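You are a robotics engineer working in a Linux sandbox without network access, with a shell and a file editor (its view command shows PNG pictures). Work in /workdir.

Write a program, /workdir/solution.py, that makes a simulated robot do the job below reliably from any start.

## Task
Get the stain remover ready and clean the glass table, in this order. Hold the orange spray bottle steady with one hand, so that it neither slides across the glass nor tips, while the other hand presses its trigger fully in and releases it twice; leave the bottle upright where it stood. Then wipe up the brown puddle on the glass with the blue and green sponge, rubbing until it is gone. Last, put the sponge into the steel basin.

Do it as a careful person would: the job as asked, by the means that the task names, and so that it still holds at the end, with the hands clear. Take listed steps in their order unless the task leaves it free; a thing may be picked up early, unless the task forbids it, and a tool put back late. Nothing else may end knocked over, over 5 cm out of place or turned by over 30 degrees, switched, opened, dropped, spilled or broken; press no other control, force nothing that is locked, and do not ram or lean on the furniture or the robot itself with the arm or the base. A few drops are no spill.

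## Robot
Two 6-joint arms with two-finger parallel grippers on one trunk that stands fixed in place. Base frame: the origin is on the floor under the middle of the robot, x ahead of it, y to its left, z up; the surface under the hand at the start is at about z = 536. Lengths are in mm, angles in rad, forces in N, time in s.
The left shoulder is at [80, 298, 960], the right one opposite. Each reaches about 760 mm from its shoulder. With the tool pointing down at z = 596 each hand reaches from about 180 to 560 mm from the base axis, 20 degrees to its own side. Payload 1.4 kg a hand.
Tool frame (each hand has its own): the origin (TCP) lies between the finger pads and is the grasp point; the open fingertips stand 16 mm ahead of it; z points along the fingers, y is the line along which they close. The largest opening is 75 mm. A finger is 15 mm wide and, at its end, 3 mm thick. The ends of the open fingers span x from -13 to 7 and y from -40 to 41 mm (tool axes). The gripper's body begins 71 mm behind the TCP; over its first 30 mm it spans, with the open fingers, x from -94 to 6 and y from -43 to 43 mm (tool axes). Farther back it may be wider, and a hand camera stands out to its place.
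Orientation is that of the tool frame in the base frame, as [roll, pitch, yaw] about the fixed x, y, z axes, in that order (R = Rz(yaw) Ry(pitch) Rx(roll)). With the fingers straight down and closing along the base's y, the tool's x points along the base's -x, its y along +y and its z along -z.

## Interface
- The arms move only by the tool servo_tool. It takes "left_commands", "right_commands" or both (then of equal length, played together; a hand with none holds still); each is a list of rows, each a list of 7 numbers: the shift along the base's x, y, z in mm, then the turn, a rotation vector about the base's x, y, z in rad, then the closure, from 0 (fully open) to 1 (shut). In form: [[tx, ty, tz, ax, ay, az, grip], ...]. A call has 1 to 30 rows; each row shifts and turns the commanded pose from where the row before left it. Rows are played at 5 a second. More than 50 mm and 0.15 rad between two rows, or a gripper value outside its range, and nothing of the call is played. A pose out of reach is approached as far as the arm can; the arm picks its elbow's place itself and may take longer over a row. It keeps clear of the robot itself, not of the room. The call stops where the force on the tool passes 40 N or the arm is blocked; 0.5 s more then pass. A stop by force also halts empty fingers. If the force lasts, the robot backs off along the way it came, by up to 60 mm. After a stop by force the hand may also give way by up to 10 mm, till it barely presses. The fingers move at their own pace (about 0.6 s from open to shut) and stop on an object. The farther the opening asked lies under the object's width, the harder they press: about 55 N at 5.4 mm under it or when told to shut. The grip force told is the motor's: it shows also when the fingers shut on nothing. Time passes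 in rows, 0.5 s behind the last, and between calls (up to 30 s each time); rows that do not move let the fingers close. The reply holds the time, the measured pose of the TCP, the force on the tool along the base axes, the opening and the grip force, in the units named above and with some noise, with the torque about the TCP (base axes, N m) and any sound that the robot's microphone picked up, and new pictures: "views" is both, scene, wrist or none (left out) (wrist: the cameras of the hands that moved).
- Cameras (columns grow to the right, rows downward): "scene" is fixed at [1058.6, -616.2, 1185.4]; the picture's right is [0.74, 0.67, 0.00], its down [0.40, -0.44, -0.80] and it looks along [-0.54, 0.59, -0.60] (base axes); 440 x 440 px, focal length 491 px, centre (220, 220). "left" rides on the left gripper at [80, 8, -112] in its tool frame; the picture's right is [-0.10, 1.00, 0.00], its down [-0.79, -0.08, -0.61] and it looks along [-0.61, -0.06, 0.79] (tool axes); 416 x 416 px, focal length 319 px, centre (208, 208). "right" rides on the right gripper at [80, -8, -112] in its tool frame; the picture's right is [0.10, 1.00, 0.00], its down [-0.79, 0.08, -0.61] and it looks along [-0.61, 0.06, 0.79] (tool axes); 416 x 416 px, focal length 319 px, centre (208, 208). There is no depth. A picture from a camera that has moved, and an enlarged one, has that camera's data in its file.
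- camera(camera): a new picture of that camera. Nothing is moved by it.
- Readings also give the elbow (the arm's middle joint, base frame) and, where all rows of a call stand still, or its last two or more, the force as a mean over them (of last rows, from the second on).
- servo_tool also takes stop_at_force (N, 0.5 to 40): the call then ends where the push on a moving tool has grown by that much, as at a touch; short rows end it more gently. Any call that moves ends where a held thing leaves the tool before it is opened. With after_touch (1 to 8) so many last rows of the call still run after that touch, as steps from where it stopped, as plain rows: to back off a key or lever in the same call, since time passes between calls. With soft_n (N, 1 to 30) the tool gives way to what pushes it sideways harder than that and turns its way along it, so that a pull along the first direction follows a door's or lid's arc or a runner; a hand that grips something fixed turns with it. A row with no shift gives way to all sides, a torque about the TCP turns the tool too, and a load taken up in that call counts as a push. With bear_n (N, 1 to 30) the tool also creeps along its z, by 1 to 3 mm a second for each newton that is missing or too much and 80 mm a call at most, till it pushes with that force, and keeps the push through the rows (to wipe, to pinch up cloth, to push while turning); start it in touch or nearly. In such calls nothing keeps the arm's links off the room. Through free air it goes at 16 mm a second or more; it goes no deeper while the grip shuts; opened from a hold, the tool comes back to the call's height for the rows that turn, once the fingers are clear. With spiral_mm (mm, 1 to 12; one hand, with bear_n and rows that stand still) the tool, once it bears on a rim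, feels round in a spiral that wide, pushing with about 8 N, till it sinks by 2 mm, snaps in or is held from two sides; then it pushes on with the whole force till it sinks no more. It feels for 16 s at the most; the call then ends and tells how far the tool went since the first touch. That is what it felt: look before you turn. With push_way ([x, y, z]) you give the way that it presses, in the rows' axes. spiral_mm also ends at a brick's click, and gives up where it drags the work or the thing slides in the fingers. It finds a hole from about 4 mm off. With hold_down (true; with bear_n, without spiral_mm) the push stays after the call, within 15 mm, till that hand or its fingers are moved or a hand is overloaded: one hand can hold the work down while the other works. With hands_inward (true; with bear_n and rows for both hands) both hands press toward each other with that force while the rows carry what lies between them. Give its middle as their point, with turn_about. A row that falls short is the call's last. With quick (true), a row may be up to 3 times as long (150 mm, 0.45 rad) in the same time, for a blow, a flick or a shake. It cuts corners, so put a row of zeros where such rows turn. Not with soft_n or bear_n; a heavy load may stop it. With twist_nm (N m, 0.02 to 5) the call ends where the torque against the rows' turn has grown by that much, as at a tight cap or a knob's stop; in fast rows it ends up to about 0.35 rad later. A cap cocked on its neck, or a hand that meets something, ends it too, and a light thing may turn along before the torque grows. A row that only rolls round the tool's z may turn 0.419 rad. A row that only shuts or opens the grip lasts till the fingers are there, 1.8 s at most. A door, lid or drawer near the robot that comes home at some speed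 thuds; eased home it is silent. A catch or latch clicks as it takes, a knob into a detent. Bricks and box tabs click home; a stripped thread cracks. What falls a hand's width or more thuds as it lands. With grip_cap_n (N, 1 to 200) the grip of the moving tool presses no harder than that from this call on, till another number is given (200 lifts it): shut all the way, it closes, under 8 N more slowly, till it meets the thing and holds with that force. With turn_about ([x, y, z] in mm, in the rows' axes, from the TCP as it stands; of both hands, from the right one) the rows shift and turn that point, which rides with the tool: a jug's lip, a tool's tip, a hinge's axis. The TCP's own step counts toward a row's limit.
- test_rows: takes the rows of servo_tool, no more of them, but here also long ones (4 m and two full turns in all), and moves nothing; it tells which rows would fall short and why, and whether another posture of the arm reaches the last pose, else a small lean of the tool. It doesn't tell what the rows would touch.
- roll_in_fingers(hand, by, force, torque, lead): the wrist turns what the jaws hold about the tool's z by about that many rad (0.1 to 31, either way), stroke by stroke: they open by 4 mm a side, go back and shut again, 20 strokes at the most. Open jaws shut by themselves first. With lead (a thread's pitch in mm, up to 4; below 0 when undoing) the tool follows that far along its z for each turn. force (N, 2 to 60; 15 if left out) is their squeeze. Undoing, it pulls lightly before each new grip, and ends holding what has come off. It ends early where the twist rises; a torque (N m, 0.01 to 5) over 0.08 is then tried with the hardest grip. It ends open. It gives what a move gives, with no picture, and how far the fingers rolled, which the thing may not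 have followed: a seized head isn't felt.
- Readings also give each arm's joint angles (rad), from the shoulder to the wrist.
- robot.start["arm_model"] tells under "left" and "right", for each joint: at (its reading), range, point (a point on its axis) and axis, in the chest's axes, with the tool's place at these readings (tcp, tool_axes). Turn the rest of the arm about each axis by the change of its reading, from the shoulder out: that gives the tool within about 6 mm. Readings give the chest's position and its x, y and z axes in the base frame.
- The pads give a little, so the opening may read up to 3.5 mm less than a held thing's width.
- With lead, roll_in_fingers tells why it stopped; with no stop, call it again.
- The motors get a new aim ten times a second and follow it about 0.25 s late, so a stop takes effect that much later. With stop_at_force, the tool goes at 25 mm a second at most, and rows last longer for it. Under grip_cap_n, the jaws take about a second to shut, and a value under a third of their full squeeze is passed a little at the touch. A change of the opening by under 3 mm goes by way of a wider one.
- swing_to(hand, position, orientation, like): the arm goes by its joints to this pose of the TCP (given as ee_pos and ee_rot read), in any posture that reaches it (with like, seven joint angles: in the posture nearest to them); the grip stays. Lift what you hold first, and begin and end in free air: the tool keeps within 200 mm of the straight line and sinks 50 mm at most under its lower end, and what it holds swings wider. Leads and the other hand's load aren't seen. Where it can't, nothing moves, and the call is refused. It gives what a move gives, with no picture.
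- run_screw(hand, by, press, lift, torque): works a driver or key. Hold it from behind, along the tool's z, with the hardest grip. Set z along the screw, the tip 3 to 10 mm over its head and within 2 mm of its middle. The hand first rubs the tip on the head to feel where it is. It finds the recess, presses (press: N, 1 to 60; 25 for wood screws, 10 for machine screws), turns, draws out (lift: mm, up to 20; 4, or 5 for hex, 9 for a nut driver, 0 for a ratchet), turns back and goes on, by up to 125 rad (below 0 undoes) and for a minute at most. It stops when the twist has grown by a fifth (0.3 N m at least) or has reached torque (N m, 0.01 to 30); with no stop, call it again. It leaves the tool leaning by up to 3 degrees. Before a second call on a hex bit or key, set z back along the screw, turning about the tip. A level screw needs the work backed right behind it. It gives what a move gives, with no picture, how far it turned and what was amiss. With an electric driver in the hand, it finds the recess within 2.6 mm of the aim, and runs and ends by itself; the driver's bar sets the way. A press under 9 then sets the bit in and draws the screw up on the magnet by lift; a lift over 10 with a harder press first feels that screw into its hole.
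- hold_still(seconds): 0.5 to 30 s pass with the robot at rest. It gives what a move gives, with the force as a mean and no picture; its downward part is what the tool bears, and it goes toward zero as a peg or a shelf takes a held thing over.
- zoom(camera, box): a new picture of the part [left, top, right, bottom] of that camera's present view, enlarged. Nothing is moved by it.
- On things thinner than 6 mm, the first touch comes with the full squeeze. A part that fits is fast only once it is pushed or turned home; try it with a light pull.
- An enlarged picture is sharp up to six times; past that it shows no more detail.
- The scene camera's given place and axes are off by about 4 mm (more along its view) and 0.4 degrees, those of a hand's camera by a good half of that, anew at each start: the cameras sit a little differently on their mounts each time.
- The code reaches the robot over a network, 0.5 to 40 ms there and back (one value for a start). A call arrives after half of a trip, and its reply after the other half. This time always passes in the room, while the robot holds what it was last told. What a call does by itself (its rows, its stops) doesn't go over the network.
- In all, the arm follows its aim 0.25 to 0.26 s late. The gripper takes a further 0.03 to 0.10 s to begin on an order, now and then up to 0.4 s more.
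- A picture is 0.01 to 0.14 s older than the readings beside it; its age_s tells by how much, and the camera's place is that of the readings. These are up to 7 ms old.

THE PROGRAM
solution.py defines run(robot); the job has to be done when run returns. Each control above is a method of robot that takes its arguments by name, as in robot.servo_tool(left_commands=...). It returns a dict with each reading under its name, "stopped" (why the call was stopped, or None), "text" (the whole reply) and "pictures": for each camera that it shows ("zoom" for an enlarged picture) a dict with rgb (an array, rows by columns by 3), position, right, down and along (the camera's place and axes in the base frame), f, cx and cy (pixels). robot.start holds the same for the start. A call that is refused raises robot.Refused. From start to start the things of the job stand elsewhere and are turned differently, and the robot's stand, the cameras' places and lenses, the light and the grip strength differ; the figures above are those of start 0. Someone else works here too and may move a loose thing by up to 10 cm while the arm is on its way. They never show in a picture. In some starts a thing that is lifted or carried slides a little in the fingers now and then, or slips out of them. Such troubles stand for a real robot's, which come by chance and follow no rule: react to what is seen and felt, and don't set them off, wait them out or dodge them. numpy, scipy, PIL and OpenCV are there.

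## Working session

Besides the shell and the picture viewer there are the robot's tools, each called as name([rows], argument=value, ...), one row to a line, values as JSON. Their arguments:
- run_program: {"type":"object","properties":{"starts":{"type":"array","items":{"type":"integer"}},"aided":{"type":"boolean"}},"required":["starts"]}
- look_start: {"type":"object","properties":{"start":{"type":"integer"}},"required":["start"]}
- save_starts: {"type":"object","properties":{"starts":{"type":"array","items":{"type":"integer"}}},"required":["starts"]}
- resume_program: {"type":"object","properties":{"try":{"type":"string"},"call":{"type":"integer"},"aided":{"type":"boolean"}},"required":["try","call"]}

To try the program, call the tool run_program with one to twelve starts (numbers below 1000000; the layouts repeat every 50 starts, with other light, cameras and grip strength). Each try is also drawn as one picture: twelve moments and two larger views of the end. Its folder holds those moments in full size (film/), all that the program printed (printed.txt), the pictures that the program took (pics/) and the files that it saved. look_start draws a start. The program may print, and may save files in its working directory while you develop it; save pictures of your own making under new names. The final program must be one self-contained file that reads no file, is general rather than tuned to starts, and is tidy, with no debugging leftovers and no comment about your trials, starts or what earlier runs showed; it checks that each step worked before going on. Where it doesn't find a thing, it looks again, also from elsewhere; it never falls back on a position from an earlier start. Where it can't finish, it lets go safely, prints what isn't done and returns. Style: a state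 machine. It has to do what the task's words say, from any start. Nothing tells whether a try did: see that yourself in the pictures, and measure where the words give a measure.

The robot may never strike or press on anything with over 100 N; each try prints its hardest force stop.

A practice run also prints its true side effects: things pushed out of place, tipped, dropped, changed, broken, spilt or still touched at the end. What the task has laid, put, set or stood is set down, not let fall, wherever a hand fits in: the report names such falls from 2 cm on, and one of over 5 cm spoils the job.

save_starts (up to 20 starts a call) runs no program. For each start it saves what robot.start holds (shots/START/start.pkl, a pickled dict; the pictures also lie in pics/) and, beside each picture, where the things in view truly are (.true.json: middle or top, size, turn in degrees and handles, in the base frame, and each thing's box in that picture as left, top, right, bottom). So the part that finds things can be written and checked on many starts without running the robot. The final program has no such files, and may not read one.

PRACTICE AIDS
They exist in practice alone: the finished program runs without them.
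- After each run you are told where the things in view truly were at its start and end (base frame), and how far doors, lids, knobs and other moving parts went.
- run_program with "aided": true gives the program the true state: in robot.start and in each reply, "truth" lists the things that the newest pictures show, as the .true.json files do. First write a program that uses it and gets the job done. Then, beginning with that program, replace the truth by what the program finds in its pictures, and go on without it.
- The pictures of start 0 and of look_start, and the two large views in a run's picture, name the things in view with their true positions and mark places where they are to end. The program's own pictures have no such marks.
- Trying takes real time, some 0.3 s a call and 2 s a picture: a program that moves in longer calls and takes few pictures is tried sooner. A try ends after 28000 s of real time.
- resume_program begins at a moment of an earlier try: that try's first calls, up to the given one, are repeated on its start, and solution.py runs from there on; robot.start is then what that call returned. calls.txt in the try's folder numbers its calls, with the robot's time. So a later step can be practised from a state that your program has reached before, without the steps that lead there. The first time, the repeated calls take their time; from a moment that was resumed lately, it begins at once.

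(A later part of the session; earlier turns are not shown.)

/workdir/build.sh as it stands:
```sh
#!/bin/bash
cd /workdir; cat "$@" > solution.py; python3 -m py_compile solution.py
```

```bash
cd /workdir; cat src/70*; cat dev/log.py
```

```text
# --------------------------------------------------------------------------- the job

class State(enum.Enum):
    SURVEY = "finding the things"
    AIM = "bringing both hands to the bottle"
    HOLD = "taking hold of the bottle"
    PINCH = "reaching for the trigger"
    PUMP = "working the trigger"
    RELEASE = "letting go of the bottle"
    FIND_PUDDLE = "finding the puddle"
    PICK = "picking up the sponge"
    WIPE = "wiping"
    HAND_OVER = "setting the sponge down for the other hand"
    INSPECT = "looking for remains"
    STOW = "putting the sponge into the basin"
    VERIFY = "checking the result"
    DONE = "done"


class Job:
    """Each state checks its own work and names the next. After a setback the hands let go and survey anew."""

    PRESSES, MOST_WIPES, MOST_VISITS = 2, 5, 12

    def __init__(self, robot):
        self.rig = Rig(robot)
        self.scout = Scout(self.rig)
        self.retreats, self.attempts = {}, {}
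        self.holder = self.presser = self.hold = self.pinch = self.bottle_seen = None
        self.carrier = self.picked_at = self.region = self.stains = None
        self.presses = self.wipes = 0
        self.bottle_stayed, self.stowed = True, False

    def run(self):
        steps = {State.SURVEY: self.survey, State.AIM: self.aim, State.HOLD: self.take_hold,
                 State.PINCH: self.reach_trigger, State.PUMP: self.pump, State.RELEASE: self.release, State.FIND_PUDDLE: self.find_puddle,
                 State.PICK: self.pick, State.WIPE: self.wipe, State.HAND_OVER: self.hand_over,
                 State.INSPECT: self.inspect, State.STOW: self.stow, State.VERIFY: self.verify}
        state, visits = State.SURVEY, collections.Counter()
        while state is not State.DONE and visits[state] < self.MOST_VISITS:
            visits[state] += 1
            try:
                state = steps[state]()
            except Setback as setback:
                print(f"Setback while {state.value}: {setback}")
                for hand in [*self.attempts]:
                    hand.tried.append(self.attempts.pop(hand))
                self.let_go()
                state = State.SURVEY
        self.let_go()
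        self.report()

    def report(self):
        aims = {"the trigger is not pressed twice": self.presses == self.PRESSES,
                "the bottle has not stayed in its place": self.bottle_stayed,
                "the puddle is not gone": self.stains is not None and not len(self.stains),
                "the sponge is not in the basin": self.stowed}
        missed = [text for text, met in aims.items() if not met]
        print("Not done: " + "; ".join(missed) + "." if missed else "The job is done.")

    # ---- moves that several states share

    def come_near(self, hand, thing, grasp, spared=()):
        """Brings the hand to where it sees the whole thing, clear of the spared balls, and corrects it by that."""
        tool, obstacles = thing.place @ grasp.tool, self.scout.obstacles()
        self.attempts[hand] = tool
        hand.forget_error()
        crowd = np.vstack([obstacles, self.rig.other(hand).balls(), *spared])
        ways = reachable(hand, viewpoints(hand, thing, tool), pose(), 0, OPEN, crowd, least_room=0.03, least_gap=4)
        hand.travel_to_first([way.grasp.tool for way in ways], obstacles)
        hand.correct(hand.recognise(thing.shape, thing.place), thing.place)

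    def has_moved(self, hand, thing):
        """Whether the hand's correction by this thing is more than an arm's error; its new place is then noted."""
        if distance(hand.tool, hand.reported) < 30 and angle(hand.tool, hand.reported) < 0.2:
            return False
        seen = hand.reported @ np.linalg.inv(hand.tool) @ thing.place
        hand.forget_error()
        thing.place = hand.level_on(seen)
        return True

    def home_in(self, hand, thing, grasp, standoffs, leeway):
        """Steers the open hand onto the grasp by its camera, and gives the place at which it sees the thing."""
        tool = self.attempts[hand] = thing.place @ grasp.tool
        hand.travel(backed(tool, standoffs[0] + 15), self.scout.obstacles())
        self.retreats[hand] = -55 * tool[:3, 2]
        seen = hand.recognise(thing.shape, thing.place)
        if distance(seen @ grasp.tool, tool) > 35:
            raise Setback("the thing has been moved")
        for standoff in (*standoffs, 0):
            hand.glide(backed(seen @ grasp.tool, standoff), 8, tolerance=1.0 + 0.02 * standoff)
            seen = hand.recognise(thing.shape, seen, roughly=False)
        return hand.settle(thing.shape, seen, grasp.tool, leeway)

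    def set_down(self, hand, tool):
        """Lowers the sponge till it bears at this tool pose, opens the hand and lifts that clear."""
        shape, grasp = hand.load.shape, hand.load.grasp
        hand.glide(raised(tool, 10))
        hand.glide(raised(tool, -4), 4, touching=True)
        self.scout.sponge = Thing(shape, tool @ np.linalg.inv(grasp))
        self.back_off(hand)
        self.scout.park(hand)

    def back_off(self, hand):
        """Opens the hand and draws it back from what it is at."""
        hand.load = None
        if hand in self.retreats:
            retreat = self.retreats.pop(hand)
            hand.rest()
            hand.set_jaws(OPEN)
            hand.withdraw(retreat)

    def let_go(self):
        """Sets down what is held and takes the hands away, the one that came last first; parks the upper first."""
        for hand in [*reversed(self.retreats)]:
            with contextlib.suppress(Setback):
                if hand.load and hand.holds():
                    hand.withdraw(20 * UP)
                    hand.travel(raised(self.picked_at, LIFT), self.scout.obstacles())
                    self.set_down(hand, self.picked_at)
            with contextlib.suppress(Setback):
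                if hand.load and hand.holds():
                    hand.glide(raised(hand.tool, self.picked_at[2, 3] - hand.tool[2, 3]), 4, touching=True)
            with contextlib.suppress(Setback):
                self.back_off(hand)
        for hand in 2 * sorted(self.rig.hands, key=lambda hand: -apply(hand.tool, Arm.WRIST)[2]):
            with contextlib.suppress(Setback):
                self.scout.park(hand)

    def check_grip(self, hand):
        if not hand.holds():
            raise Setback(f"the sponge is not in the {hand.name} hand")

    # ---- states

    def survey(self):
        for hand in self.rig.hands:
            self.scout.park(hand)
        self.scout.find_bottle()
        self.scout.find_basin()
        self.scout.find_sponge()
        if self.presses < self.PRESSES:
            return State.AIM
        return State.FIND_PUDDLE if self.region is None else State.INSPECT if len(self.stains) else State.PICK

    def aim(self):
        """Shares out the work and brings both hands near, the pressing one first, since the other may bar its way."""
        self.let_go()
        bottle, obstacles = self.scout.bottle, self.scout.obstacles(but=self.scout.bottle)
        plans = [(holder, presser, *plan) for holder, presser in itertools.permutations(self.rig.hands)
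                 for plan in plan_pumping(holder, presser, bottle.place, obstacles)]
        if not plans:
            raise Setback("the hands do not both reach the bottle")
        self.holder, self.presser, self.hold, self.pinch, _ = max(plans, key=last)
        way_in = (bottle.place @ self.hold.grasp.tool)[:3, 2]
        approach = [self.hold.balls - [*back * way_in, 0] for back in (0, 35, 70)]
        for hand, grasp, spared in ((self.presser, self.pinch, approach), (self.holder, self.hold.grasp, [])):
            self.come_near(hand, bottle, grasp, spared)
            if self.has_moved(hand, bottle):
                return State.AIM
        return State.HOLD

    def take_hold(self):
        """Refines the plan, now that the cameras have told how the arms truly lie, and grips the spray head."""
        hand, bottle, waiting = self.holder, self.scout.bottle, self.presser.balls()
        plans = [(hold, pinch, score - 3 * (angle(hold.grasp.tool, self.hold.grasp.tool) + angle(pinch.tool, self.pinch.tool)))
                 for hold, pinch, score in plan_pumping(hand, self.presser, bottle.place, self.scout.obstacles(but=bottle))
                 if gaps(hold.balls, waiting).min() > 10]
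        self.hold, self.pinch, _ = max(plans, key=last, default=(self.hold, self.pinch, 0))
        hand.correct(self.home_in(hand, bottle, self.hold.grasp, (40,), HOLD_LEEWAY), bottle.place)
        hand.rest()
        hand.set_jaws(0, force=50)
        self.check_hold()
        return State.PINCH

    def check_hold(self):
        if abs(self.holder.opening - HEAD_WIDTH) > 4 or self.holder.squeeze < 10:
            raise Setback("the bottle is not held by its head")

    def reach_trigger(self):
        """Chooses the pinch anew, now that both arms' true places are known, and puts the fingers round it."""
        hand, bottle = self.presser, self.scout.bottle
        hand.correct(hand.recognise(BOTTLE, bottle.place), bottle.place)
        hold = replace(self.hold, balls=self.holder.balls(), read=self.holder.arm.balls(self.holder.q, HEAD_WIDTH))
        options = teamed(hold, pinches_beside(hand, bottle.place, self.scout.obstacles(but=bottle)))
        options.sort(key=lambda option: 3 * angle(option[0].tool, self.pinch.tool) - last(option))
        self.pinch = next((pinch for pinch, _ in options[:20] if hand.can_enter(bottle.place @ pinch.tool)), self.pinch)
        self.bottle_seen = self.home_in(hand, bottle, self.pinch, (40, 22), PINCH_LEEWAY)
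        return State.PUMP

    def work_trigger(self, widths, spans):
        """Takes the fingers through these widths, and the hand along as the spans over neck and trigger ask."""
        hand, pinch = self.presser, self.pinch
        across = self.bottle_seen[:3, :3] @ pinch.across
        now, *spans = np.clip([hand.opening, *spans], pinch.pressed - 1, pinch.released)
        hand.follow([hand.joints_for(shifted(hand.tool, (span - now) / 2 * across)) for span in spans],
                    [closure_for(width) for width in widths], touching=True, lead=0.9, grip_cap_n=45)

    def pump(self):
        """One stroke, in steps of over 3 mm, since the jaws reach a nearer width by way of a wider one.

        On the way back the hand sets out first, or the trigger's spring would push the bottle after the finger.
        """
        hand, pinch = self.presser, self.pinch
        self.check_hold()
        hand.set_jaws(pinch.released + 6)
        widths = np.append(np.arange(pinch.released + 1, 34, -5), 30)
        self.work_trigger(widths, widths + 1.5)
        fully_in = hand.squeeze > 25 and 35 < hand.opening < pinch.pressed + 1.5
        self.presses += fully_in
        widths = np.append(np.arange(hand.opening + 3.5, pinch.released + 5, 5), OPEN)
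        self.work_trigger([30, 30, *widths], [pinch.pressed + 1, pinch.pressed + 1, *widths + 4.5])
        if not fully_in:
            raise Setback("the trigger did not go fully in")
        if hand.opening < pinch.released + 4:
            raise Setback("the trigger is not released")
        if self.presses == self.PRESSES:
            return State.RELEASE
        seen = hand.recognise(BOTTLE, self.bottle_seen, roughly=False)
        self.bottle_seen = hand.settle(BOTTLE, seen, pinch.tool, PINCH_LEEWAY)
        return State.PUMP

    def release(self):
        self.back_off(self.presser)
        self.back_off(self.holder)
        stood = self.scout.bottle.place
        seen = self.holder.recognise(BOTTLE, stood)
        self.bottle_stayed = distance(seen, stood) < 15 and angle(seen, stood) < 0.2
        self.let_go()
        return State.FIND_PUDDLE if self.bottle_stayed else State.SURVEY

    def find_puddle(self):
        self.region, self.stains = self.scout.find_puddle()
        return State.PICK

    def plan_wipe(self, hand, load, points):
        margin = max(15 - 3 * self.wipes, 7)
        return plan_wipe(hand, load, points, self.scout.obstacles(but=self.scout.sponge), margin)

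    def plan_stowing(self, hand, load):
        return plan_stowing(hand, load, self.scout.basin, self.scout.obstacles(but=self.scout.sponge))

    def pick(self):
        sponge, obstacles = self.scout.sponge, self.scout.obstacles(but=self.scout.sponge)
        if len(self.stains) and self.wipes < self.MOST_WIPES:
            then, use = State.WIPE, functools.partial(self.plan_wipe, points=self.stains[::4])
        else:
            then, use = State.STOW, self.plan_stowing
        plan = plan_pick(self.rig.hands, sponge, obstacles, use)
        if not plan:
            then, plan = State.HAND_OVER, plan_pick(self.rig.hands, sponge, obstacles, lambda hand, load: [0])
        if not plan:
            raise Setback("no hand reaches the sponge")
        hand, grasp, _ = plan
        self.scout.park(self.rig.other(hand))
        self.come_near(hand, sponge, grasp)
        if self.has_moved(hand, sponge):
            return State.PICK
        seen = self.home_in(hand, sponge, grasp, (35,), SPONGE_LEEWAY)
        hand.rest()
        hand.level_on(seen)
        self.carrier, self.picked_at, self.retreats[hand] = hand, hand.tool, 70 * UP
        hand.set_jaws(held_width(sponge.shape), force=200)
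        hand.load, self.scout.sponge = grasp.load, None
        hand.withdraw(LIFT * UP)
        self.check_grip(hand)
        return then

    def wipe(self):
        hand, points = self.carrier, self.stains
        self.scout.glance()
        depth = min(7 + 3 * self.wipes, 14)
        for _ in range(3):
            plan = self.plan_wipe(hand, hand.load, points) if len(points) else None
            if not plan or not plan[1].any():
                break
            tools, covered, _ = plan
            hand.travel(raised(tools[0], LIFT), self.scout.obstacles())
            hand.glide(raised(tools[0], 8))
            hand.glide(raised(tools[0], -depth), 4, touching=True)
            hand.follow([hand.joints_for(raised(tool, -depth)) for tool in tools], touching=True)
            hand.glide(raised(tools[-1], LIFT))
            self.check_grip(hand)
            points = points[~covered]
        self.wipes += 1
        return State.HAND_OVER

    def hand_over(self):
        giver, scout = self.carrier, self.scout
        taker, obstacles = self.rig.other(giver), scout.obstacles()
        takings = list(sponge_grasps(giver.load.shape, leans=[0]))
        takings = [grasp for grasp in takings if self.plan_stowing(taker, grasp.load)] or takings
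        wet = Stains.GRID[self.region]
        ground = np.vstack([wet, apply(scout.basin.place, ring(0, 60, 60)), scout.bottle.place[:3, 3],
                            self.picked_at[:3, 3]])
        places = plan_handover(giver, taker, takings, ground, wet, obstacles)
        above = giver.travel_to_first([raised(place @ giver.load.grasp, LIFT) for place in places], obstacles)
        self.check_grip(giver)
        self.set_down(giver, raised(above, -LIFT))
        scout.find_sponge()
        return State.INSPECT

    def inspect(self):
        self.stains = self.scout.find_remains(self.region)
        return State.PICK

    def stow(self):
        hand, scout = self.carrier, self.scout
        basin = scout.basin
        plan = self.plan_stowing(hand, hand.load)
        if not plan:
            raise Setback(f"the {hand.name} hand does not reach into the basin")
        hand.travel(raised(plan[0], OVER_RIM), scout.obstacles())
        self.check_grip(hand)
        scout.glance()
        if distance(scout.basin.place, basin.place) > 15:
            return State.STOW
        self.retreats[hand] = OVER_RIM * UP
        self.set_down(hand, plan[0])
        return State.VERIFY

    def verify(self):
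        self.scout.glance()
        self.stowed = self.scout.sponge_is_in_basin()
        if not self.stowed:
            raise Setback("the sponge does not show in the basin")
        return State.DONE


def run(robot):
    Job(robot).run()


# ---- DEV LOGGING
import time as _t
np.set_printoptions(suppress=True,precision=1,linewidth=220)
_T={};_N=[0];_TRACK=[False];_print=print;_LOG=[]
def print(*a,**k):
    with open('log.txt','a') as f: _print(*a,file=f)
    if not str(a[0]).startswith((' ','[')): _print(*a)
def _truth():
    T=_T;o={}
    if 'small spray bottle' in T:
        b=T['small spray bottle'];B=standing(*b['centre'][:2],np.radians(b['yaw']+180));o['bottle']=shifted(B,-8.3*B[:3,0])
    if 'sponge' in T:
        k=np.array(T['sponge']['corners']);e=max((k[1]-k[0],k[2]-k[1]),key=lambda e:np.linalg.norm(e[:2]));o['sponge']=raised(standing(*T['sponge']['centre'][:2],np.arctan2(e[1],e[0])),T['sponge']['centre'][2]-552)
    if 'steel basin' in T: o['basin']=standing(*T['steel basin']['centre'][:2],0)
    return o
_call=Rig.call
def call(self,control,**a):
    _N[0]+=1
    r=_call(self,control,**a)
    for t in r.get('truth') or []: _T[t['name']]=t
    if r.get('stopped'): print('   ! call',_N[0],r['stopped'][:150])
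    for l in r['text'].split('\n'):
        if 'short' in l or (a.get('bear_n') and not re.match(r'(left|right)_|chest|time|\w+ joints',l)): print('   ! text',_N[0],control,l[:220])
    if _TRACK[0] and control=='servo_tool' and self.robot.start.get('truth'):
        h=self.left if 'left_commands' in a else self.right
        if _TRACK[0](h):
            for t in self.robot.camera(camera=h.name).get('truth') or []: _T[t['name']]=t
            b=_T['small spray bottle'];n=h.name
            print(f"       ~{_N[0]} {n} rows{len(a[n+'_commands'])} B{b['centre']} {b['yaw']} {b['tilt']} trig{_T.get('small spray bottle trigger',{}).get('now')} open{h.opening} {h.squeeze} L{r['left_ee_pos']} {r['left_contact_force']} R{r['right_ee_pos']} {r['right_contact_force']}")
    if r.get('sound'): print('   ! sound',_N[0],r['sound'])
    return r
Rig.call=call
def _wrap(name):
    f=getattr(Job,name)
    def g(self,*a,**k):
        print(f"[{_N[0]}] t={self.rig.reading['time']:.0f} {name}",flush=True)
        try: return f(self,*a,**k)
        finally:
            T=_truth();row=''
            for n in('bottle','basin','sponge'):
                th=getattr(self.scout,n)
                if th and n in T and name in('survey','release','hand_over','stow','verify','take_hold'): row+=f" {n} {th.place[:2,3]} err{(th.place-T[n])[:2,3]} {np.degrees((heading(th.place)-heading(T[n])+th.shape.period/2)%th.shape.period-th.shape.period/2):.0f}d"
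            b=_T.get('small spray bottle')
            if b and name in('survey','take_hold','reach_trigger','pump','release','wipe','verify'): row+=f" B{b['centre']} {b['yaw']} {b['tilt']}"
            if name=='take_hold' and self.holder: row+=f" holder {self.holder.name} {self.holder.opening} {self.holder.squeeze}"
            if name in('find_puddle','inspect') and self.stains is not None: row+=f" stains {len(self.stains)*4} {self.stains.mean(0) if len(self.stains) else ''}"
            if name in('pick','wipe') and self.carrier: row+=f" {self.carrier.name} {self.carrier.opening} {self.carrier.squeeze} shift{self.carrier.shift} twist{np.degrees(Rotation.from_matrix(self.carrier.twist).as_rotvec())}"
            if row: print('  ',row)
    setattr(Job,name,g)
for n in 'survey aim take_hold reach_trigger pump release find_puddle pick wipe hand_over inspect stow verify'.split(): _wrap(n)
import pickle as _pk
_fit=fit_shape;_F=[];_R=[]
def fit_shape(*a,**k):
    r=_fit(*a,**k)
    if a[0].girths: _F.append((r,a[0],a[1]))
    return r
_rec=Hand.recognise
def recognise(self,shape,guess,view=None,roughly=True):
    _F.clear()
    try: return _rec(self,shape,guess,view,roughly)
    finally:
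        if _F:
            (p,f),sh,v=max(_F,key=lambda r:r[0][1]);T=_truth().get('bottle' if shape is BOTTLE else 'sponge')
            print(f"     [{_N[0]}] see {self.name} {shape.tint} {[round(r[0][1],2) for r in _F]} c{cover(sh,v,p):.2f} d{apply(p,sh.middle)-apply(guess,sh.middle)} r{np.degrees(turn_between(guess,p))} rel{(np.linalg.inv(p)@self.tool)[:3,3]} sh{self.shift} tw{np.degrees(Rotation.from_matrix(self.twist).as_rotvec())}")
            _pk.dump(dict(colour=v.colour.astype(np.uint8),seen=v.seen>0,place=v.place,focal=v.focal,centre=v.centre,guess=guess,fit=p,score=f,tint=shape.tint,roughly=roughly,tool=self.tool,reported=self.reported,q=self.q,truth=T,hand=self.name),open(f'see_{_N[0]:03d}.pkl','wb'))
Hand.recognise=recognise
_fot=fit_on_table
def fit_on_table(shape,view,spot):
    r=_fot(shape,view,spot);print(f"     [{_N[0]}] fit {shape.tint} {shape.size[2]:.0f} {'scene' if view.fixed else 'hand'} {r[0].place[:2,3]} {r[1]:.2f}");return r
_fr=find_rim
def find_rim(view):
    r=_fr(view);print(f"     [{_N[0]}] rim {r[0].place[:2,3]} {r[1]:.2f}");return r
_wt=Job.work_trigger
def work_trigger(self,*w):
    _wt(self,*w)
    if self.rig.robot.start.get('truth') and not _TRACK[0]: self.rig.call('camera',camera='scene')
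    print('     trigger',self.presser.opening,self.presser.squeeze,round(self.pinch.released,1),round(self.pinch.pressed,1),_T.get('small spray bottle trigger',{}).get('now'),_T.get('small spray bottle',{}).get('centre'))
Job.work_trigger=work_trigger
_lo=Scout.look_over
def look_over(self,p):
    print('     lookout for',len(p),'points');return _lo(self,p)
Scout.look_over=look_over
_sj=Hand.set_jaws
def set_jaws(self,o,force=None):
    tr=getattr(self,'_rel',None)
    _sj(self,o,force)
Hand.set_jaws=set_jaws
_sd=Job.set_down
def set_down(self,hand,tool):
    g=hand.load.grasp;P=tool@np.linalg.inv(g)
    if self.rig.robot.start.get('truth'):
        self.rig.call('camera',camera=hand.name);print('     held sponge: believed',apply(hand.tool@np.linalg.inv(g),(0,0,16)),'true',_T['sponge']['centre'])
    print('     set down at',apply(P,(0,0,16)),'tip',round(np.degrees(np.arccos(min(1,P[2,2])))),'gap',round(gaps(hand.arm.balls(hand.arm.solve(tool)[0]),self.scout.basin.balls).min()))
    _sd(self,hand,tool)
Job.set_down=set_down
_pw=Job.plan_wipe
def _plan_wipe(self,hand,load,points):
    r=_pw(self,hand,load,points)
    if hand.load and r: print('     wipe plan',len(points),'covered',round(r[1].mean(),3),'rows',len(r[0]))
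    return r
Job.plan_wipe=_plan_wipe

def _desc(p):
    a=p.across*(1,-np.sign(p.tool[1,2]),1);z=p.tool[:3,2]*(1,-np.sign(p.tool[1,2]),1)
    M=np.column_stack([a,-z,np.cross(a,-z)]);r,sl,sw=Rotation.from_matrix(M).as_euler('yxz',degrees=True);r,sw=-r,-sw
    m=-45/(p.merit+abs(r)/12+(sw/15)**2+abs(sl)/30)
    return f"({np.sign(p.tool[2,0]):+.0f},{sl:3.0f},{sw:3.0f},{r:3.0f}) m{m:4.1f}"
_hi=Job.home_in
def home_in(self,hand,thing,grasp,*a,**k):
    T=thing.place@grasp.tool
    print('     home',hand.name,grasp.tool[:3,3],'z',grasp.tool[:3,2].round(2).tolist(),_desc(grasp) if isinstance(grasp,Pinch) else '',f"room{hand.room(T):.2f} gap{gaps(hand.arm.balls(hand.arm.solve(T)[0]),self.rig.other(hand).balls()).min():.0f}")
    seen=_hi(self,hand,thing,grasp,*a,**k)
    print('     miss',apply(np.linalg.inv(seen@grasp.tool),hand.tool[:3,3]),np.degrees(turn_between(seen@grasp.tool,hand.tool)))
    return seen
Job.home_in=home_in
```

```bash
cd /workdir; ./build.sh src/[0-9]* dev/log.py; cp -r src /tmp/src_033
```

```text
(no output)
```

run_program(starts=[1,2,3,4,7,8,9,12,14,17,23,26], aided=true)

```text
start 1: the program ran to its end; ended at 225 s after 143 calls; force stops 0; side effects: none; picture: runs/034_start1/film.png
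truly, at the start (base frame, mm): small spray bottle middle [434.0, -18.0, 648.0], turned 135.0 degrees; small spray bottle trigger middle [456.0, -40.0, 716.0], turned to -0.0 degrees (shut 0.0, open 20.0); sponge middle [524.0, 149.0, 552.0]; steel basin middle [487.0, -317.0, 575.0], turned -162.0 degrees
truly, at the end (base frame, mm): small spray bottle middle [427.0, -15.0, 648.0], turned 136.0 degrees; small spray bottle trigger middle [449.0, -36.0, 716.0], turned to -0.0 degrees (shut 0.0, open 20.0); sponge middle [489.0, -314.0, 556.0]; steel basin middle [487.0, -317.0, 575.0], turned -162.0 degrees
truly, parts that move: small spray bottle trigger turns from 0 (shut) to 20 (open) degrees: -0 at the start, -0 to 20 on the way, -0 at the end
The job is done.

start 2: the program ran to its end; ended at 201 s after 142 calls; force stops 0; side effects: none; picture: runs/034_start2/film.png
truly, at the start (base frame, mm): small spray bottle middle [602.0, 59.0, 648.0], turned 176.0 degrees; small spray bottle trigger middle [633.0, 57.0, 716.0], turned to -0.0 degrees (shut 0.0, open 20.0); sponge middle [578.0, 272.0, 552.0]; steel basin middle [570.0, -215.0, 575.0], turned 32.0 degrees
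truly, at the end (base frame, mm): small spray bottle middle [603.0, 63.0, 648.0], turned 176.0 degrees; small spray bottle trigger middle [633.0, 60.0, 716.0], turned to -0.0 degrees (shut 0.0, open 20.0); sponge middle [562.0, -207.0, 556.0]; steel basin middle [570.0, -215.0, 575.0], turned 32.0 degrees
truly, parts that move: small spray bottle trigger turns from 0 (shut) to 20 (open) degrees: -0 at the start, -0 to 20 on the way, -0 at the end
The job is done.

start 3: the program ran to its end; ended at 211 s after 146 calls; force stops 0; side effects: none; picture: runs/034_start3/film.png
truly, at the start (base frame, mm): small spray bottle middle [479.0, -30.0, 648.0], turned 169.0 degrees; small spray bottle trigger middle [509.0, -36.0, 716.0], turned to -0.0 degrees (shut 0.0, open 20.0); sponge middle [553.0, 191.0, 552.0]; steel basin middle [530.0, -336.0, 575.0], turned -67.0 degrees
truly, at the end (base frame, mm): small spray bottle middle [481.0, -32.0, 648.0], turned 169.0 degrees; small spray bottle trigger middle [512.0, -38.0, 716.0], turned to -0.0 degrees (shut 0.0, open 20.0); sponge middle [523.0, -322.0, 556.0]; steel basin middle [530.0, -336.0, 575.0], turned -67.0 degrees
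truly, parts that move: small spray bottle trigger turns from 0 (shut) to 20 (open) degrees: -0 at the start, -0 to 20 on the way, -0 at the end
The job is done.

start 4: the program ran to its end; ended at 222 s after 142 calls; force stops 0; side effects: none; picture: runs/034_start4/film.png
truly, at the start (base frame, mm): small spray bottle middle [534.0, -51.0, 648.0], turned 15.0 degrees; small spray bottle trigger middle [505.0, -59.0, 716.0], turned to -0.0 degrees (shut 0.0, open 20.0); sponge middle [492.0, 289.0, 552.0]; steel basin middle [508.0, -353.0, 575.0], turned -135.0 degrees
truly, at the end (base frame, mm): small spray bottle middle [535.0, -50.0, 648.0], turned 15.0 degrees; small spray bottle trigger middle [505.0, -58.0, 716.0], turned to -0.0 degrees (shut 0.0, open 20.0); sponge middle [513.0, -353.0, 556.0]; steel basin middle [508.0, -353.0, 575.0], turned -135.0 degrees
truly, parts that move: small spray bottle trigger turns from 0 (shut) to 20 (open) degrees: -0 at the start, -0 to 20 on the way, -0 at the end
The job is done.

start 7: the program ran to its end; ended at 211 s after 156 calls; force stops 0; side effects: sponge was let fall 2 cm into its place; picture: runs/034_start7/film.png
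truly, at the start (base frame, mm): small spray bottle middle [518.0, -47.0, 648.0], turned -125.0 degrees; small spray bottle trigger middle [536.0, -22.0, 716.0], turned to -0.0 degrees (shut 0.0, open 20.0); sponge middle [531.0, 223.0, 552.0]; steel basin middle [658.0, -276.0, 575.0], turned 48.0 degrees
truly, at the end (base frame, mm): small spray bottle middle [518.0, -47.0, 648.0], turned -125.0 degrees; small spray bottle trigger middle [535.0, -22.0, 716.0], turned to -0.0 degrees (shut 0.0, open 20.0); sponge middle [668.0, -261.0, 556.0]; steel basin middle [658.0, -276.0, 575.0], turned 48.0 degrees
truly, parts that move: small spray bottle trigger turns from 0 (shut) to 20 (open) degrees: -0 at the start, -0 to 20 on the way, -0 at the end
The job is done.

start 8: the program ran to its end; ended at 229 s after 171 calls; force stops 0; side effects: none; picture: runs/034_start8/film.png
truly, at the start (base frame, mm): small spray bottle middle [587.0, 7.0, 648.0], turned -170.0 degrees; small spray bottle trigger middle [617.0, 12.0, 716.0], turned to -0.0 degrees (shut 0.0, open 20.0); sponge middle [344.0, 296.0, 552.0]; steel basin middle [503.0, -291.0, 575.0], turned -65.0 degrees
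truly, at the end (base frame, mm): small spray bottle middle [587.0, 10.0, 648.0], turned -170.0 degrees; small spray bottle trigger middle [618.0, 15.0, 716.0], turned to -0.0 degrees (shut 0.0, open 20.0); sponge middle [499.0, -284.0, 556.0]; steel basin middle [503.0, -291.0, 575.0], turned -65.0 degrees
truly, parts that move: small spray bottle trigger turns from 0 (shut) to 20 (open) degrees: -0 at the start, -0 to 20 on the way, -0 at the end
The job is done.

start 9: the program ran to its end; ended at 207 s after 143 calls; force stops 0; side effects: none; picture: runs/034_start9/film.png
truly, at the start (base frame, mm): small spray bottle middle [597.0, 39.0, 648.0], turned 55.0 degrees; small spray bottle trigger middle [579.0, 14.0, 716.0], turned to -0.0 degrees (shut 0.0, open 20.0); sponge middle [482.0, 255.0, 552.0]; steel basin middle [467.0, -302.0, 575.0], turned -13.0 degrees
truly, at the end (base frame, mm): small spray bottle middle [595.0, 41.0, 648.0], turned 55.0 degrees; small spray bottle trigger middle [577.0, 16.0, 716.0], turned to -0.0 degrees (shut 0.0, open 20.0); sponge middle [477.0, -304.0, 556.0]; steel basin middle [467.0, -302.0, 575.0], turned -13.0 degrees
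truly, parts that move: small spray bottle trigger turns from 0 (shut) to 20 (open) degrees: -0 at the start, -0 to 20 on the way, -0 at the end
The job is done.

start 12: the program ran to its end; ended at 223 s after 153 calls; force stops 0; side effects: none; picture: runs/034_start12/film.png
truly, at the start (base frame, mm): small spray bottle middle [538.0, 40.0, 648.0], turned -111.0 degrees; small spray bottle trigger middle [548.0, 69.0, 716.0], turned to -0.0 degrees (shut 0.0, open 20.0); sponge middle [544.0, 285.0, 552.0]; steel basin middle [622.0, -297.0, 575.0], turned 121.0 degrees
truly, at the end (base frame, mm): small spray bottle middle [535.0, 41.0, 648.0], turned -110.0 degrees; small spray bottle trigger middle [546.0, 70.0, 716.0], turned to -0.0 degrees (shut 0.0, open 20.0); sponge middle [607.0, -292.0, 556.0]; steel basin middle [622.0, -297.0, 575.0], turned 121.0 degrees
truly, parts that move: small spray bottle trigger turns from 0 (shut) to 20 (open) degrees: -0 at the start, -0 to 20 on the way, -0 at the end
The job is done.

start 14: the program ran to its end; ended at 214 s after 145 calls; force stops 0; side effects: none; picture: runs/034_start14/film.png
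truly, at the start (base frame, mm): small spray bottle middle [626.0, -24.0, 648.0], turned -75.0 degrees; small spray bottle trigger middle [618.0, 5.0, 716.0], turned to -0.0 degrees (shut 0.0, open 20.0); sponge middle [619.0, 267.0, 552.0]; steel basin middle [535.0, -338.0, 575.0], turned 114.0 degrees
truly, at the end (base frame, mm): small spray bottle middle [627.0, -24.0, 648.0], turned -75.0 degrees; small spray bottle trigger middle [619.0, 6.0, 716.0], turned to -0.0 degrees (shut 0.0, open 20.0); sponge middle [533.0, -329.0, 556.0]; steel basin middle [535.0, -338.0, 575.0], turned 114.0 degrees
truly, parts that move: small spray bottle trigger turns from 0 (shut) to 20 (open) degrees: -0 at the start, -0 to 20 on the way, -0 at the end
The job is done.

start 17: the program ran to its end; ended at 223 s after 164 calls; force stops 0; side effects: none; picture: runs/034_start17/film.png
truly, at the start (base frame, mm): small spray bottle middle [541.0, 5.0, 648.0], turned -124.0 degrees; small spray bottle trigger middle [559.0, 30.0, 716.0], turned to -0.0 degrees (shut 0.0, open 20.0); sponge middle [508.0, 403.0, 552.0]; steel basin middle [632.0, -209.0, 575.0], turned -54.0 degrees
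truly, at the end (base frame, mm): small spray bottle middle [543.0, 4.0, 648.0], turned -124.0 degrees; small spray bottle trigger middle [560.0, 29.0, 716.0], turned to -0.0 degrees (shut 0.0, open 20.0); sponge middle [621.0, -208.0, 556.0]; steel basin middle [632.0, -209.0, 575.0], turned -54.0 degrees
truly, parts that move: small spray bottle trigger turns from 0 (shut) to 20 (open) degrees: -0 at the start, -0 to 20 on the way, -0 at the end
The job is done.

start 23: the program ran to its end; ended at 231 s after 151 calls; force stops 0; side effects: none; picture: runs/034_start23/film.png
truly, at the start (base frame, mm): small spray bottle middle [517.0, 49.0, 648.0], turned -90.0 degrees; small spray bottle trigger middle [517.0, 79.0, 716.0], turned to -0.0 degrees (shut 0.0, open 20.0); sponge middle [414.0, 334.0, 552.0]; steel basin middle [578.0, -229.0, 575.0], turned 128.0 degrees
truly, at the end (base frame, mm): small spray bottle middle [516.0, 46.0, 648.0], turned -89.0 degrees; small spray bottle trigger middle [516.0, 77.0, 716.0], turned to -0.0 degrees (shut 0.0, open 20.0); sponge middle [569.0, -219.0, 556.0]; steel basin middle [578.0, -229.0, 575.0], turned 128.0 degrees
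truly, parts that move: small spray bottle trigger turns from 0 (shut) to 20 (open) degrees: -0 at the start, -0 to 20 on the way, -0 at the end
The job is done.

start 26: the program ran to its end; ended at 383 s after 270 calls; force stops 0; side effects: none; picture: runs/034_start26/film.png
truly, at the start (base frame, mm): small spray bottle middle [475.0, 150.0, 648.0], turned 129.0 degrees; small spray bottle trigger middle [494.0, 127.0, 716.0], turned to -0.0 degrees (shut 0.0, open 20.0); sponge middle [443.0, 357.0, 552.0]; steel basin middle [629.0, -226.0, 575.0], turned 16.0 degrees
truly, at the end (base frame, mm): small spray bottle middle [475.0, 151.0, 648.0], turned 128.0 degrees; small spray bottle trigger middle [494.0, 127.0, 716.0], turned to -0.0 degrees (shut 0.0, open 20.0); sponge middle [621.0, -207.0, 556.0]; steel basin middle [629.0, -226.0, 575.0], turned 16.0 degrees
truly, parts that move: small spray bottle trigger turns from 0 (shut) to 20 (open) degrees: -0 at the start, -0 to 20 on the way, -0 at the end
Setback while wiping: the left arm stopped in row 1 (left hand): the held thing left the tool; the commanded pose is now the measured one
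Setback while setting the sponge down for the other hand: the left arm stopped in row 1 (left hand): the held thing left the tool; the commanded pose is now the measured one
The job is done.
```

```bash
cd /workdir; grep -v "see \|fit \|rim " runs/034_start26/log.txt | cut -c1-230; echo; grep -v "see \|fit \|rim " runs/034_start7/log.txt | tail -22 | cut -c1-230
```

```text
[0] t=0 survey
    bottle [461.3 160.6] err[-8.5  4.1] 1d basin [ 626. -220.] err[-3.  6.] 0d sponge [434. 362.] err[-9.  5.] 1d B[475.0, 150.0, 648.0] 129.0 0
[11] t=4 aim
[17] t=29 take_hold
     home left [  4.1   0.  214.5] z [0.17, 0.0, -0.98]  room0.81 gap75
     miss [-0.7  0.2 -0.4] [-0.  -0.2 -0.2]
    bottle [461.3 160.6] err[-8.5  3.1] 1d basin [ 626. -220.] err[-3.  6.] 0d sponge [434. 362.] err[-9.  5.] 1d B[475.0, 151.0, 648.0] 129.0 0 holder left 23.9 52.7
[30] t=42 reach_trigger
     home right [ 16.1  -2.1 149.8] z [-0.24, 0.96, -0.14] (-1,  8, 14, -0) m 5.6 room0.16 gap23
     miss [-0.2  0.6  1. ] [ 0.4  0.1 -0.1]
    B[475.0, 151.0, 648.0] 129.0 0
[46] t=52 pump
     trigger 52.5 41.2 63.1 51.4 20.0 [475.0, 149.0, 648.0]
     trigger 74.5 0.1 63.1 51.4 -0.0 [474.0, 150.0, 648.0]
    B[474.0, 150.0, 648.0] 128.0 0
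[61] t=63 pump
     trigger 51.9 40.3 63.1 51.4 20.0 [475.0, 149.0, 648.0]
     trigger 74.5 0.0 63.1 51.4 -0.0 [475.0, 151.0, 648.0]
    B[475.0, 151.0, 648.0] 128.0 0
[66] t=69 release
    bottle [461.3 160.6] err[-8.6  3.1] 2d basin [ 626. -220.] err[-3.  6.] 0d sponge [434. 362.] err[-9.  5.] 1d B[475.0, 151.0, 648.0] 128.0 0
[78] t=87 find_puddle
     lookout for 5119 points
    stains 6012 [366.7 122.8 536. ]
[85] t=96 pick
     home left [-4.  0. 21.] z [0.0, 0.0, -1.0]  room0.61 gap550
     miss [ 0.5  0.6 -0.1] [-0.   0.2  0.3]
   ! call 98 stopped in row 2 (left hand): the held thing left the tool; the commanded pose is now the measured one
   ! call 99 stopped in row 2 (left hand): the held thing left the tool; the commanded pose is now the measured one
    left 38.2 9.0 shift[-7.7  4.5 -3.2] twist[ 1.3 -5.4  2.4]
[101] t=117 wipe
     wipe plan 1503 covered 1.0 rows 88
    B[475.0, 151.0, 648.0] 128.0 0 left 38.5 8.6 shift[-7.7  4.5 -3.2] twist[ 1.3 -5.4  2.4]
[113] t=149 hand_over
     held sponge: believed [401.   -9.6 596.5] true [405.0, -22.0, 595.0]
     set down at [400. -10. 552.] tip 0 gap 118
    bottle [461.  161.2] err[-8.8  3.7] 1d basin [ 626. -220.] err[-3.  6.] 0d sponge [402.1 -20.4] err[-3.9  3.6] 0d
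[125] t=183 inspect
     lookout for 985 points
    stains 596 [402.7 127.4 536. ]
[131] t=190 pick
     home left [-4.  0. 21.] z [0.0, 0.0, -1.0]  room0.33 gap259
     miss [-1.2  1.8  1.4] [ 0.1 -0.1  0.1]
   ! call 145 stopped in row 2 (left hand): the held thing left the tool; the commanded pose is now the measured one
    left 38.3 9.0 shift[-3.4 -2.3 -1.1] twist[-0.  -4.1  2.5]
[147] t=210 wipe
     wipe plan 149 covered 1.0 rows 42
   ! call 155 stopped in row 5 (left hand): the held thing left the tool; the commanded pose is now the measured one
   ! call 158 stopped in row 12 (left hand): the held thing left the tool; the commanded pose is now the measured one
   ! call 159 stopped in row 1 (left hand): the held thing left the tool; the commanded pose is now the measured one
   ! call 160 stopped in row 1 (left hand): the held thing left the tool; the commanded pose is now the measured one
   ! call 161 stopped in row 1 (left hand): the held thing left the tool; the commanded pose is now the measured one
   ! call 162 stopped in row 1 (left hand): the held thing left the tool; the commanded pose is now the measured one
    B[475.0, 151.0, 648.0] 128.0 0 left 39.2 16.3 shift[-3.4 -2.3 -1.1] twist[-0.  -4.1  2.5]
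Setback while wiping: the left arm stopped in row 1 (left hand): the held thing left the tool; the commanded pose is now the measured one
   ! call 163 stopped in row 2 (left hand): the held thing left the tool; the commanded pose is now the measured one
   ! call 164 stopped in row 2 (left hand): the held thing left the tool; the commanded pose is now the measured one
   ! call 165 stopped in row 1 (left hand): the held thing left the tool; the commanded pose is now the measured one
   ! call 166 stopped in row 1 (left hand): the held thing left the tool; the commanded pose is now the measured one
   ! call 167 stopped in row 1 (left hand): the held thing left the tool; the commanded pose is now the measured one
[173] t=255 survey
    bottle [461.  161.1] err[-8.9  3.6] 1d basin [ 626. -220.] err[-3.  6.] 0d sponge [366.1 131.5] err[-5.9  3.5] 0d B[475.0, 151.0, 648.0] 128.0 0
[179] t=255 inspect
    stains 144 [411.3 109.5 536. ]
[180] t=255 pick
     home left [ 3.1  0.  21.6] z [0.17, 0.0, -0.98]  room0.64 gap299
     miss [ 0.1  0.2 -0.6] [-0.7 -0.2  0.3]
   ! call 192 stopped in row 3 (left hand): the held thing left the tool; the commanded pose is now the measured one
    left 38.4 9.6 shift[-7.4 -3.7 -3.3] twist[-3.1 -4.4  1.7]
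[194] t=276 wipe
     wipe plan 36 covered 1.0 rows 20
    B[475.0, 151.0, 648.0] 128.0 0 left 37.4 9.1 shift[-7.4 -3.7 -3.3] twist[-3.1 -4.4  1.7]
[205] t=292 hand_over
     held sponge: believed [400.5  -9.7 598.3] true [404.0, -11.0, 597.0]
     set down at [400. -10. 552.] tip 0 gap 117
   ! call 210 stopped in row 4 (left hand): the held thing left the tool; the commanded pose is now the measured one
   ! call 211 stopped in row 1 (left hand): the held thing left the tool; the commanded pose is now the measured one
   ! call 212 stopped in row 1 (left hand): the held thing left the tool; the commanded pose is now the measured one
   ! call 213 stopped in row 1 (left hand): the held thing left the tool; the commanded pose is now the measured one
   ! call 214 stopped in row 1 (left hand): the held thing left the tool; the commanded pose is now the measured one
    bottle [461.  161.1] err[-8.9  3.6] 1d basin [ 626. -218.] err[-3.  8.] 0d
Setback while setting the sponge down for the other hand: the left arm stopped in row 1 (left hand): the held thing left the tool; the commanded pose is now the measured one
     held sponge: believed [365.8 131.1 596.2] true [370.0, 129.0, 592.0]
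     set down at [367.3 130.5 552.6] tip 1 gap 194
[225] t=332 survey
    bottle [461.  161.2] err[-8.9  3.6] 1d basin [ 626. -220.] err[-3.  6.] 0d sponge [365.7 131.9] err[-6.3  2.9] 1d B[475.0, 151.0, 648.0] 128.0 0
[231] t=332 inspect
    stains 0 
[232] t=332 pick
     home right [-26.3   0.   21.8] z [0.64, 0.0, -0.77]  room0.64 gap239
     miss [-0.4  1.3 -0.4] [-0.2  0.3  0. ]
   ! call 248 stopped in row 2 (right hand): the held thing left the tool; the commanded pose is now the measured one
   ! call 249 stopped in row 2 (right hand): the held thing left the tool; the commanded pose is now the measured one
   ! call 250 stopped in row 2 (right hand): the held thing left the tool; the commanded pose is now the measured one
    right 38.1 7.2 shift[  2.1 -12.  -13.2] twist[-3.1 -0.2  1.4]
[252] t=359 stow
     held sponge: believed [ 629.5 -217.4  678.1] true [623.0, -205.0, 680.0]
     set down at [ 630.1 -219.4  566.4] tip 15 gap 32
    bottle [461.1 161. ] err[-8.8  3.5] 1d basin [ 626. -218.] err[-3.  8.] 0d sponge [ 626. -220.] err[  5. -13.] 2d
[266] t=381 verify
    bottle [461.1 161.1] err[-8.8  3.5] 1d basin [ 626. -220.] err[-3.  6.] 0d sponge [ 626. -220.] err[  5. -13.] 2d B[475.0, 151.0, 648.0] 128.0 0
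The job is done.

    left 38.5 8.3 shift[-0.8  4.1 -2.6] twist[ 4.1 -2.3  1.4]
[95] t=101 wipe
     wipe plan 1712 covered 1.0 rows 88
    B[518.0, -47.0, 648.0] -125.0 0 left 38.4 8.2 shift[-0.8  4.1 -2.6] twist[ 4.1 -2.3  1.4]
[106] t=130 hand_over
     held sponge: believed [401.  -10.3 597.9] true [403.0, -15.0, 595.0]
     set down at [400. -10. 552.] tip 0 gap 155
     lookout for 24 points
    bottle [513.2 -52.8] err[-0.1  1. ] 1d basin [ 662. -274.] err[4. 2.] 0d sponge [400.4 -19.5] err[-2.6 -2.5] 0d
[125] t=169 inspect
    stains 0 
[126] t=169 pick
     home right [-4.  0. 21.] z [0.0, 0.0, -1.0]  room0.34 gap243
     miss [ 1.1 -0.7 -0.2] [ 0.2  0.3 -0.3]
    right 38.2 9.4 shift[  1.3 -10.    0.4] twist[-1.9 -0.6 -0. ]
[139] t=190 stow
     held sponge: believed [ 651.6 -275.8  690.6] true [651.0, -264.0, 683.0]
     set down at [ 652.8 -274.4  580.8] tip 35 gap 24
    bottle [513.3 -52.9] err[0.  0.9] 1d basin [ 662. -274.] err[4. 2.] 0d sponge [ 662. -274.] err[ -6. -13.] 7d
[152] t=210 verify
    bottle [513.2 -52.9] err[-0.   0.9] 1d basin [ 662. -274.] err[4. 2.] 0d sponge [ 662. -274.] err[ -6. -13.] 7d B[518.0, -47.0, 648.0] -125.0 0
The job is done.
```

View /workdir/runs/034_start26/film.png

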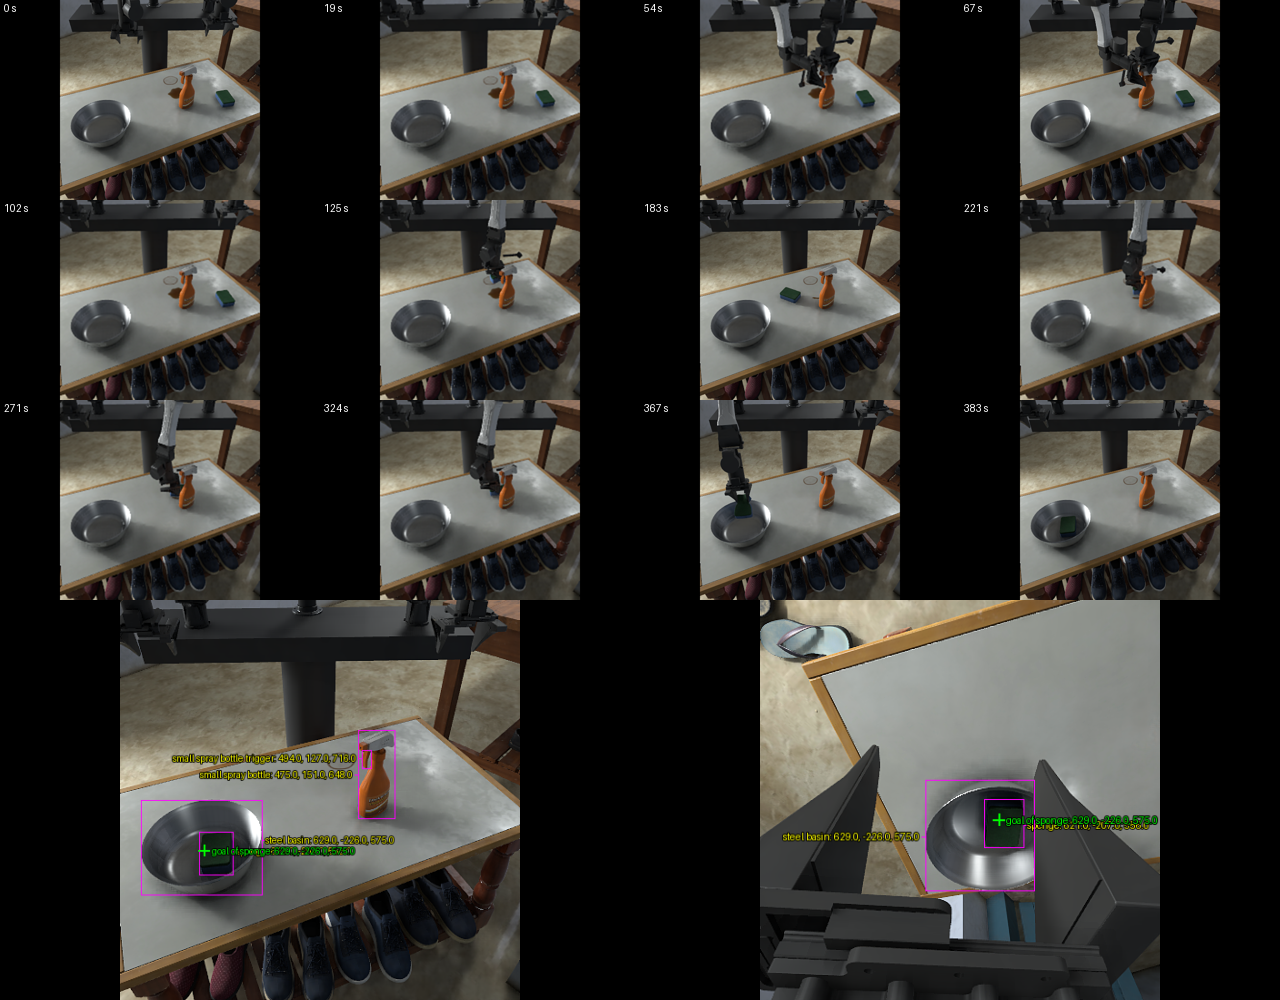

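```bash
cd /workdir; sed -n '152,170p;206,218p' runs/034_start26/calls.txt | cut -c1-420; ls runs/034_start26 | head -8; for d in runs/033_* runs/034_*; do echo -n "$d $(grep -c 'left the tool' $d/log.txt); "; done
```

```text
152 218.4 s servo_tool
153 220.1 s servo_tool
154 221.5 s servo_tool
155 223.6 s servo_tool
156 224.3 s servo_tool
157 231.7 s servo_tool
158 234.6 s servo_tool
159 235.6 s servo_tool
160 236.8 s servo_tool
161 237.7 s servo_tool
162 238.6 s servo_tool
163 239.5 s servo_tool
164 240.8 s servo_tool
165 241.7 s servo_tool
166 242.6 s servo_tool
167 243.5 s servo_tool
168 245.1 s servo_tool
169 245.8 s servo_tool
170 247.2 s servo_tool
206 302.9 s test_rows
207 307.2 s servo_tool
208 307.2 s camera
209 308.6 s servo_tool
210 310.8 s servo_tool
211 312.2 s servo_tool
212 313.3 s servo_tool
213 314.3 s servo_tool
214 315.3 s servo_tool
215 316.4 s servo_tool
216 316.6 s test_rows
217 320.6 s servo_tool
218 320.6 s camera
calls.txt
film
film.png
log.txt
pics
printed.txt
see_014.pkl
see_017.pkl
runs/033_start0 0; runs/033_start10 1; runs/033_start11 0; runs/033_start13 3; runs/033_start15 0; runs/033_start16 0; runs/033_start5 0; runs/033_start6 0; runs/034_start1 0; runs/034_start12 1; runs/034_start14 0; runs/034_start17 1; runs/034_start2 0; runs/034_start23 0; runs/034_start26 25; runs/034_start3 0; runs/034_start4 0; runs/034_start7 0; runs/034_start8 0; runs/034_start9 0; 
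```

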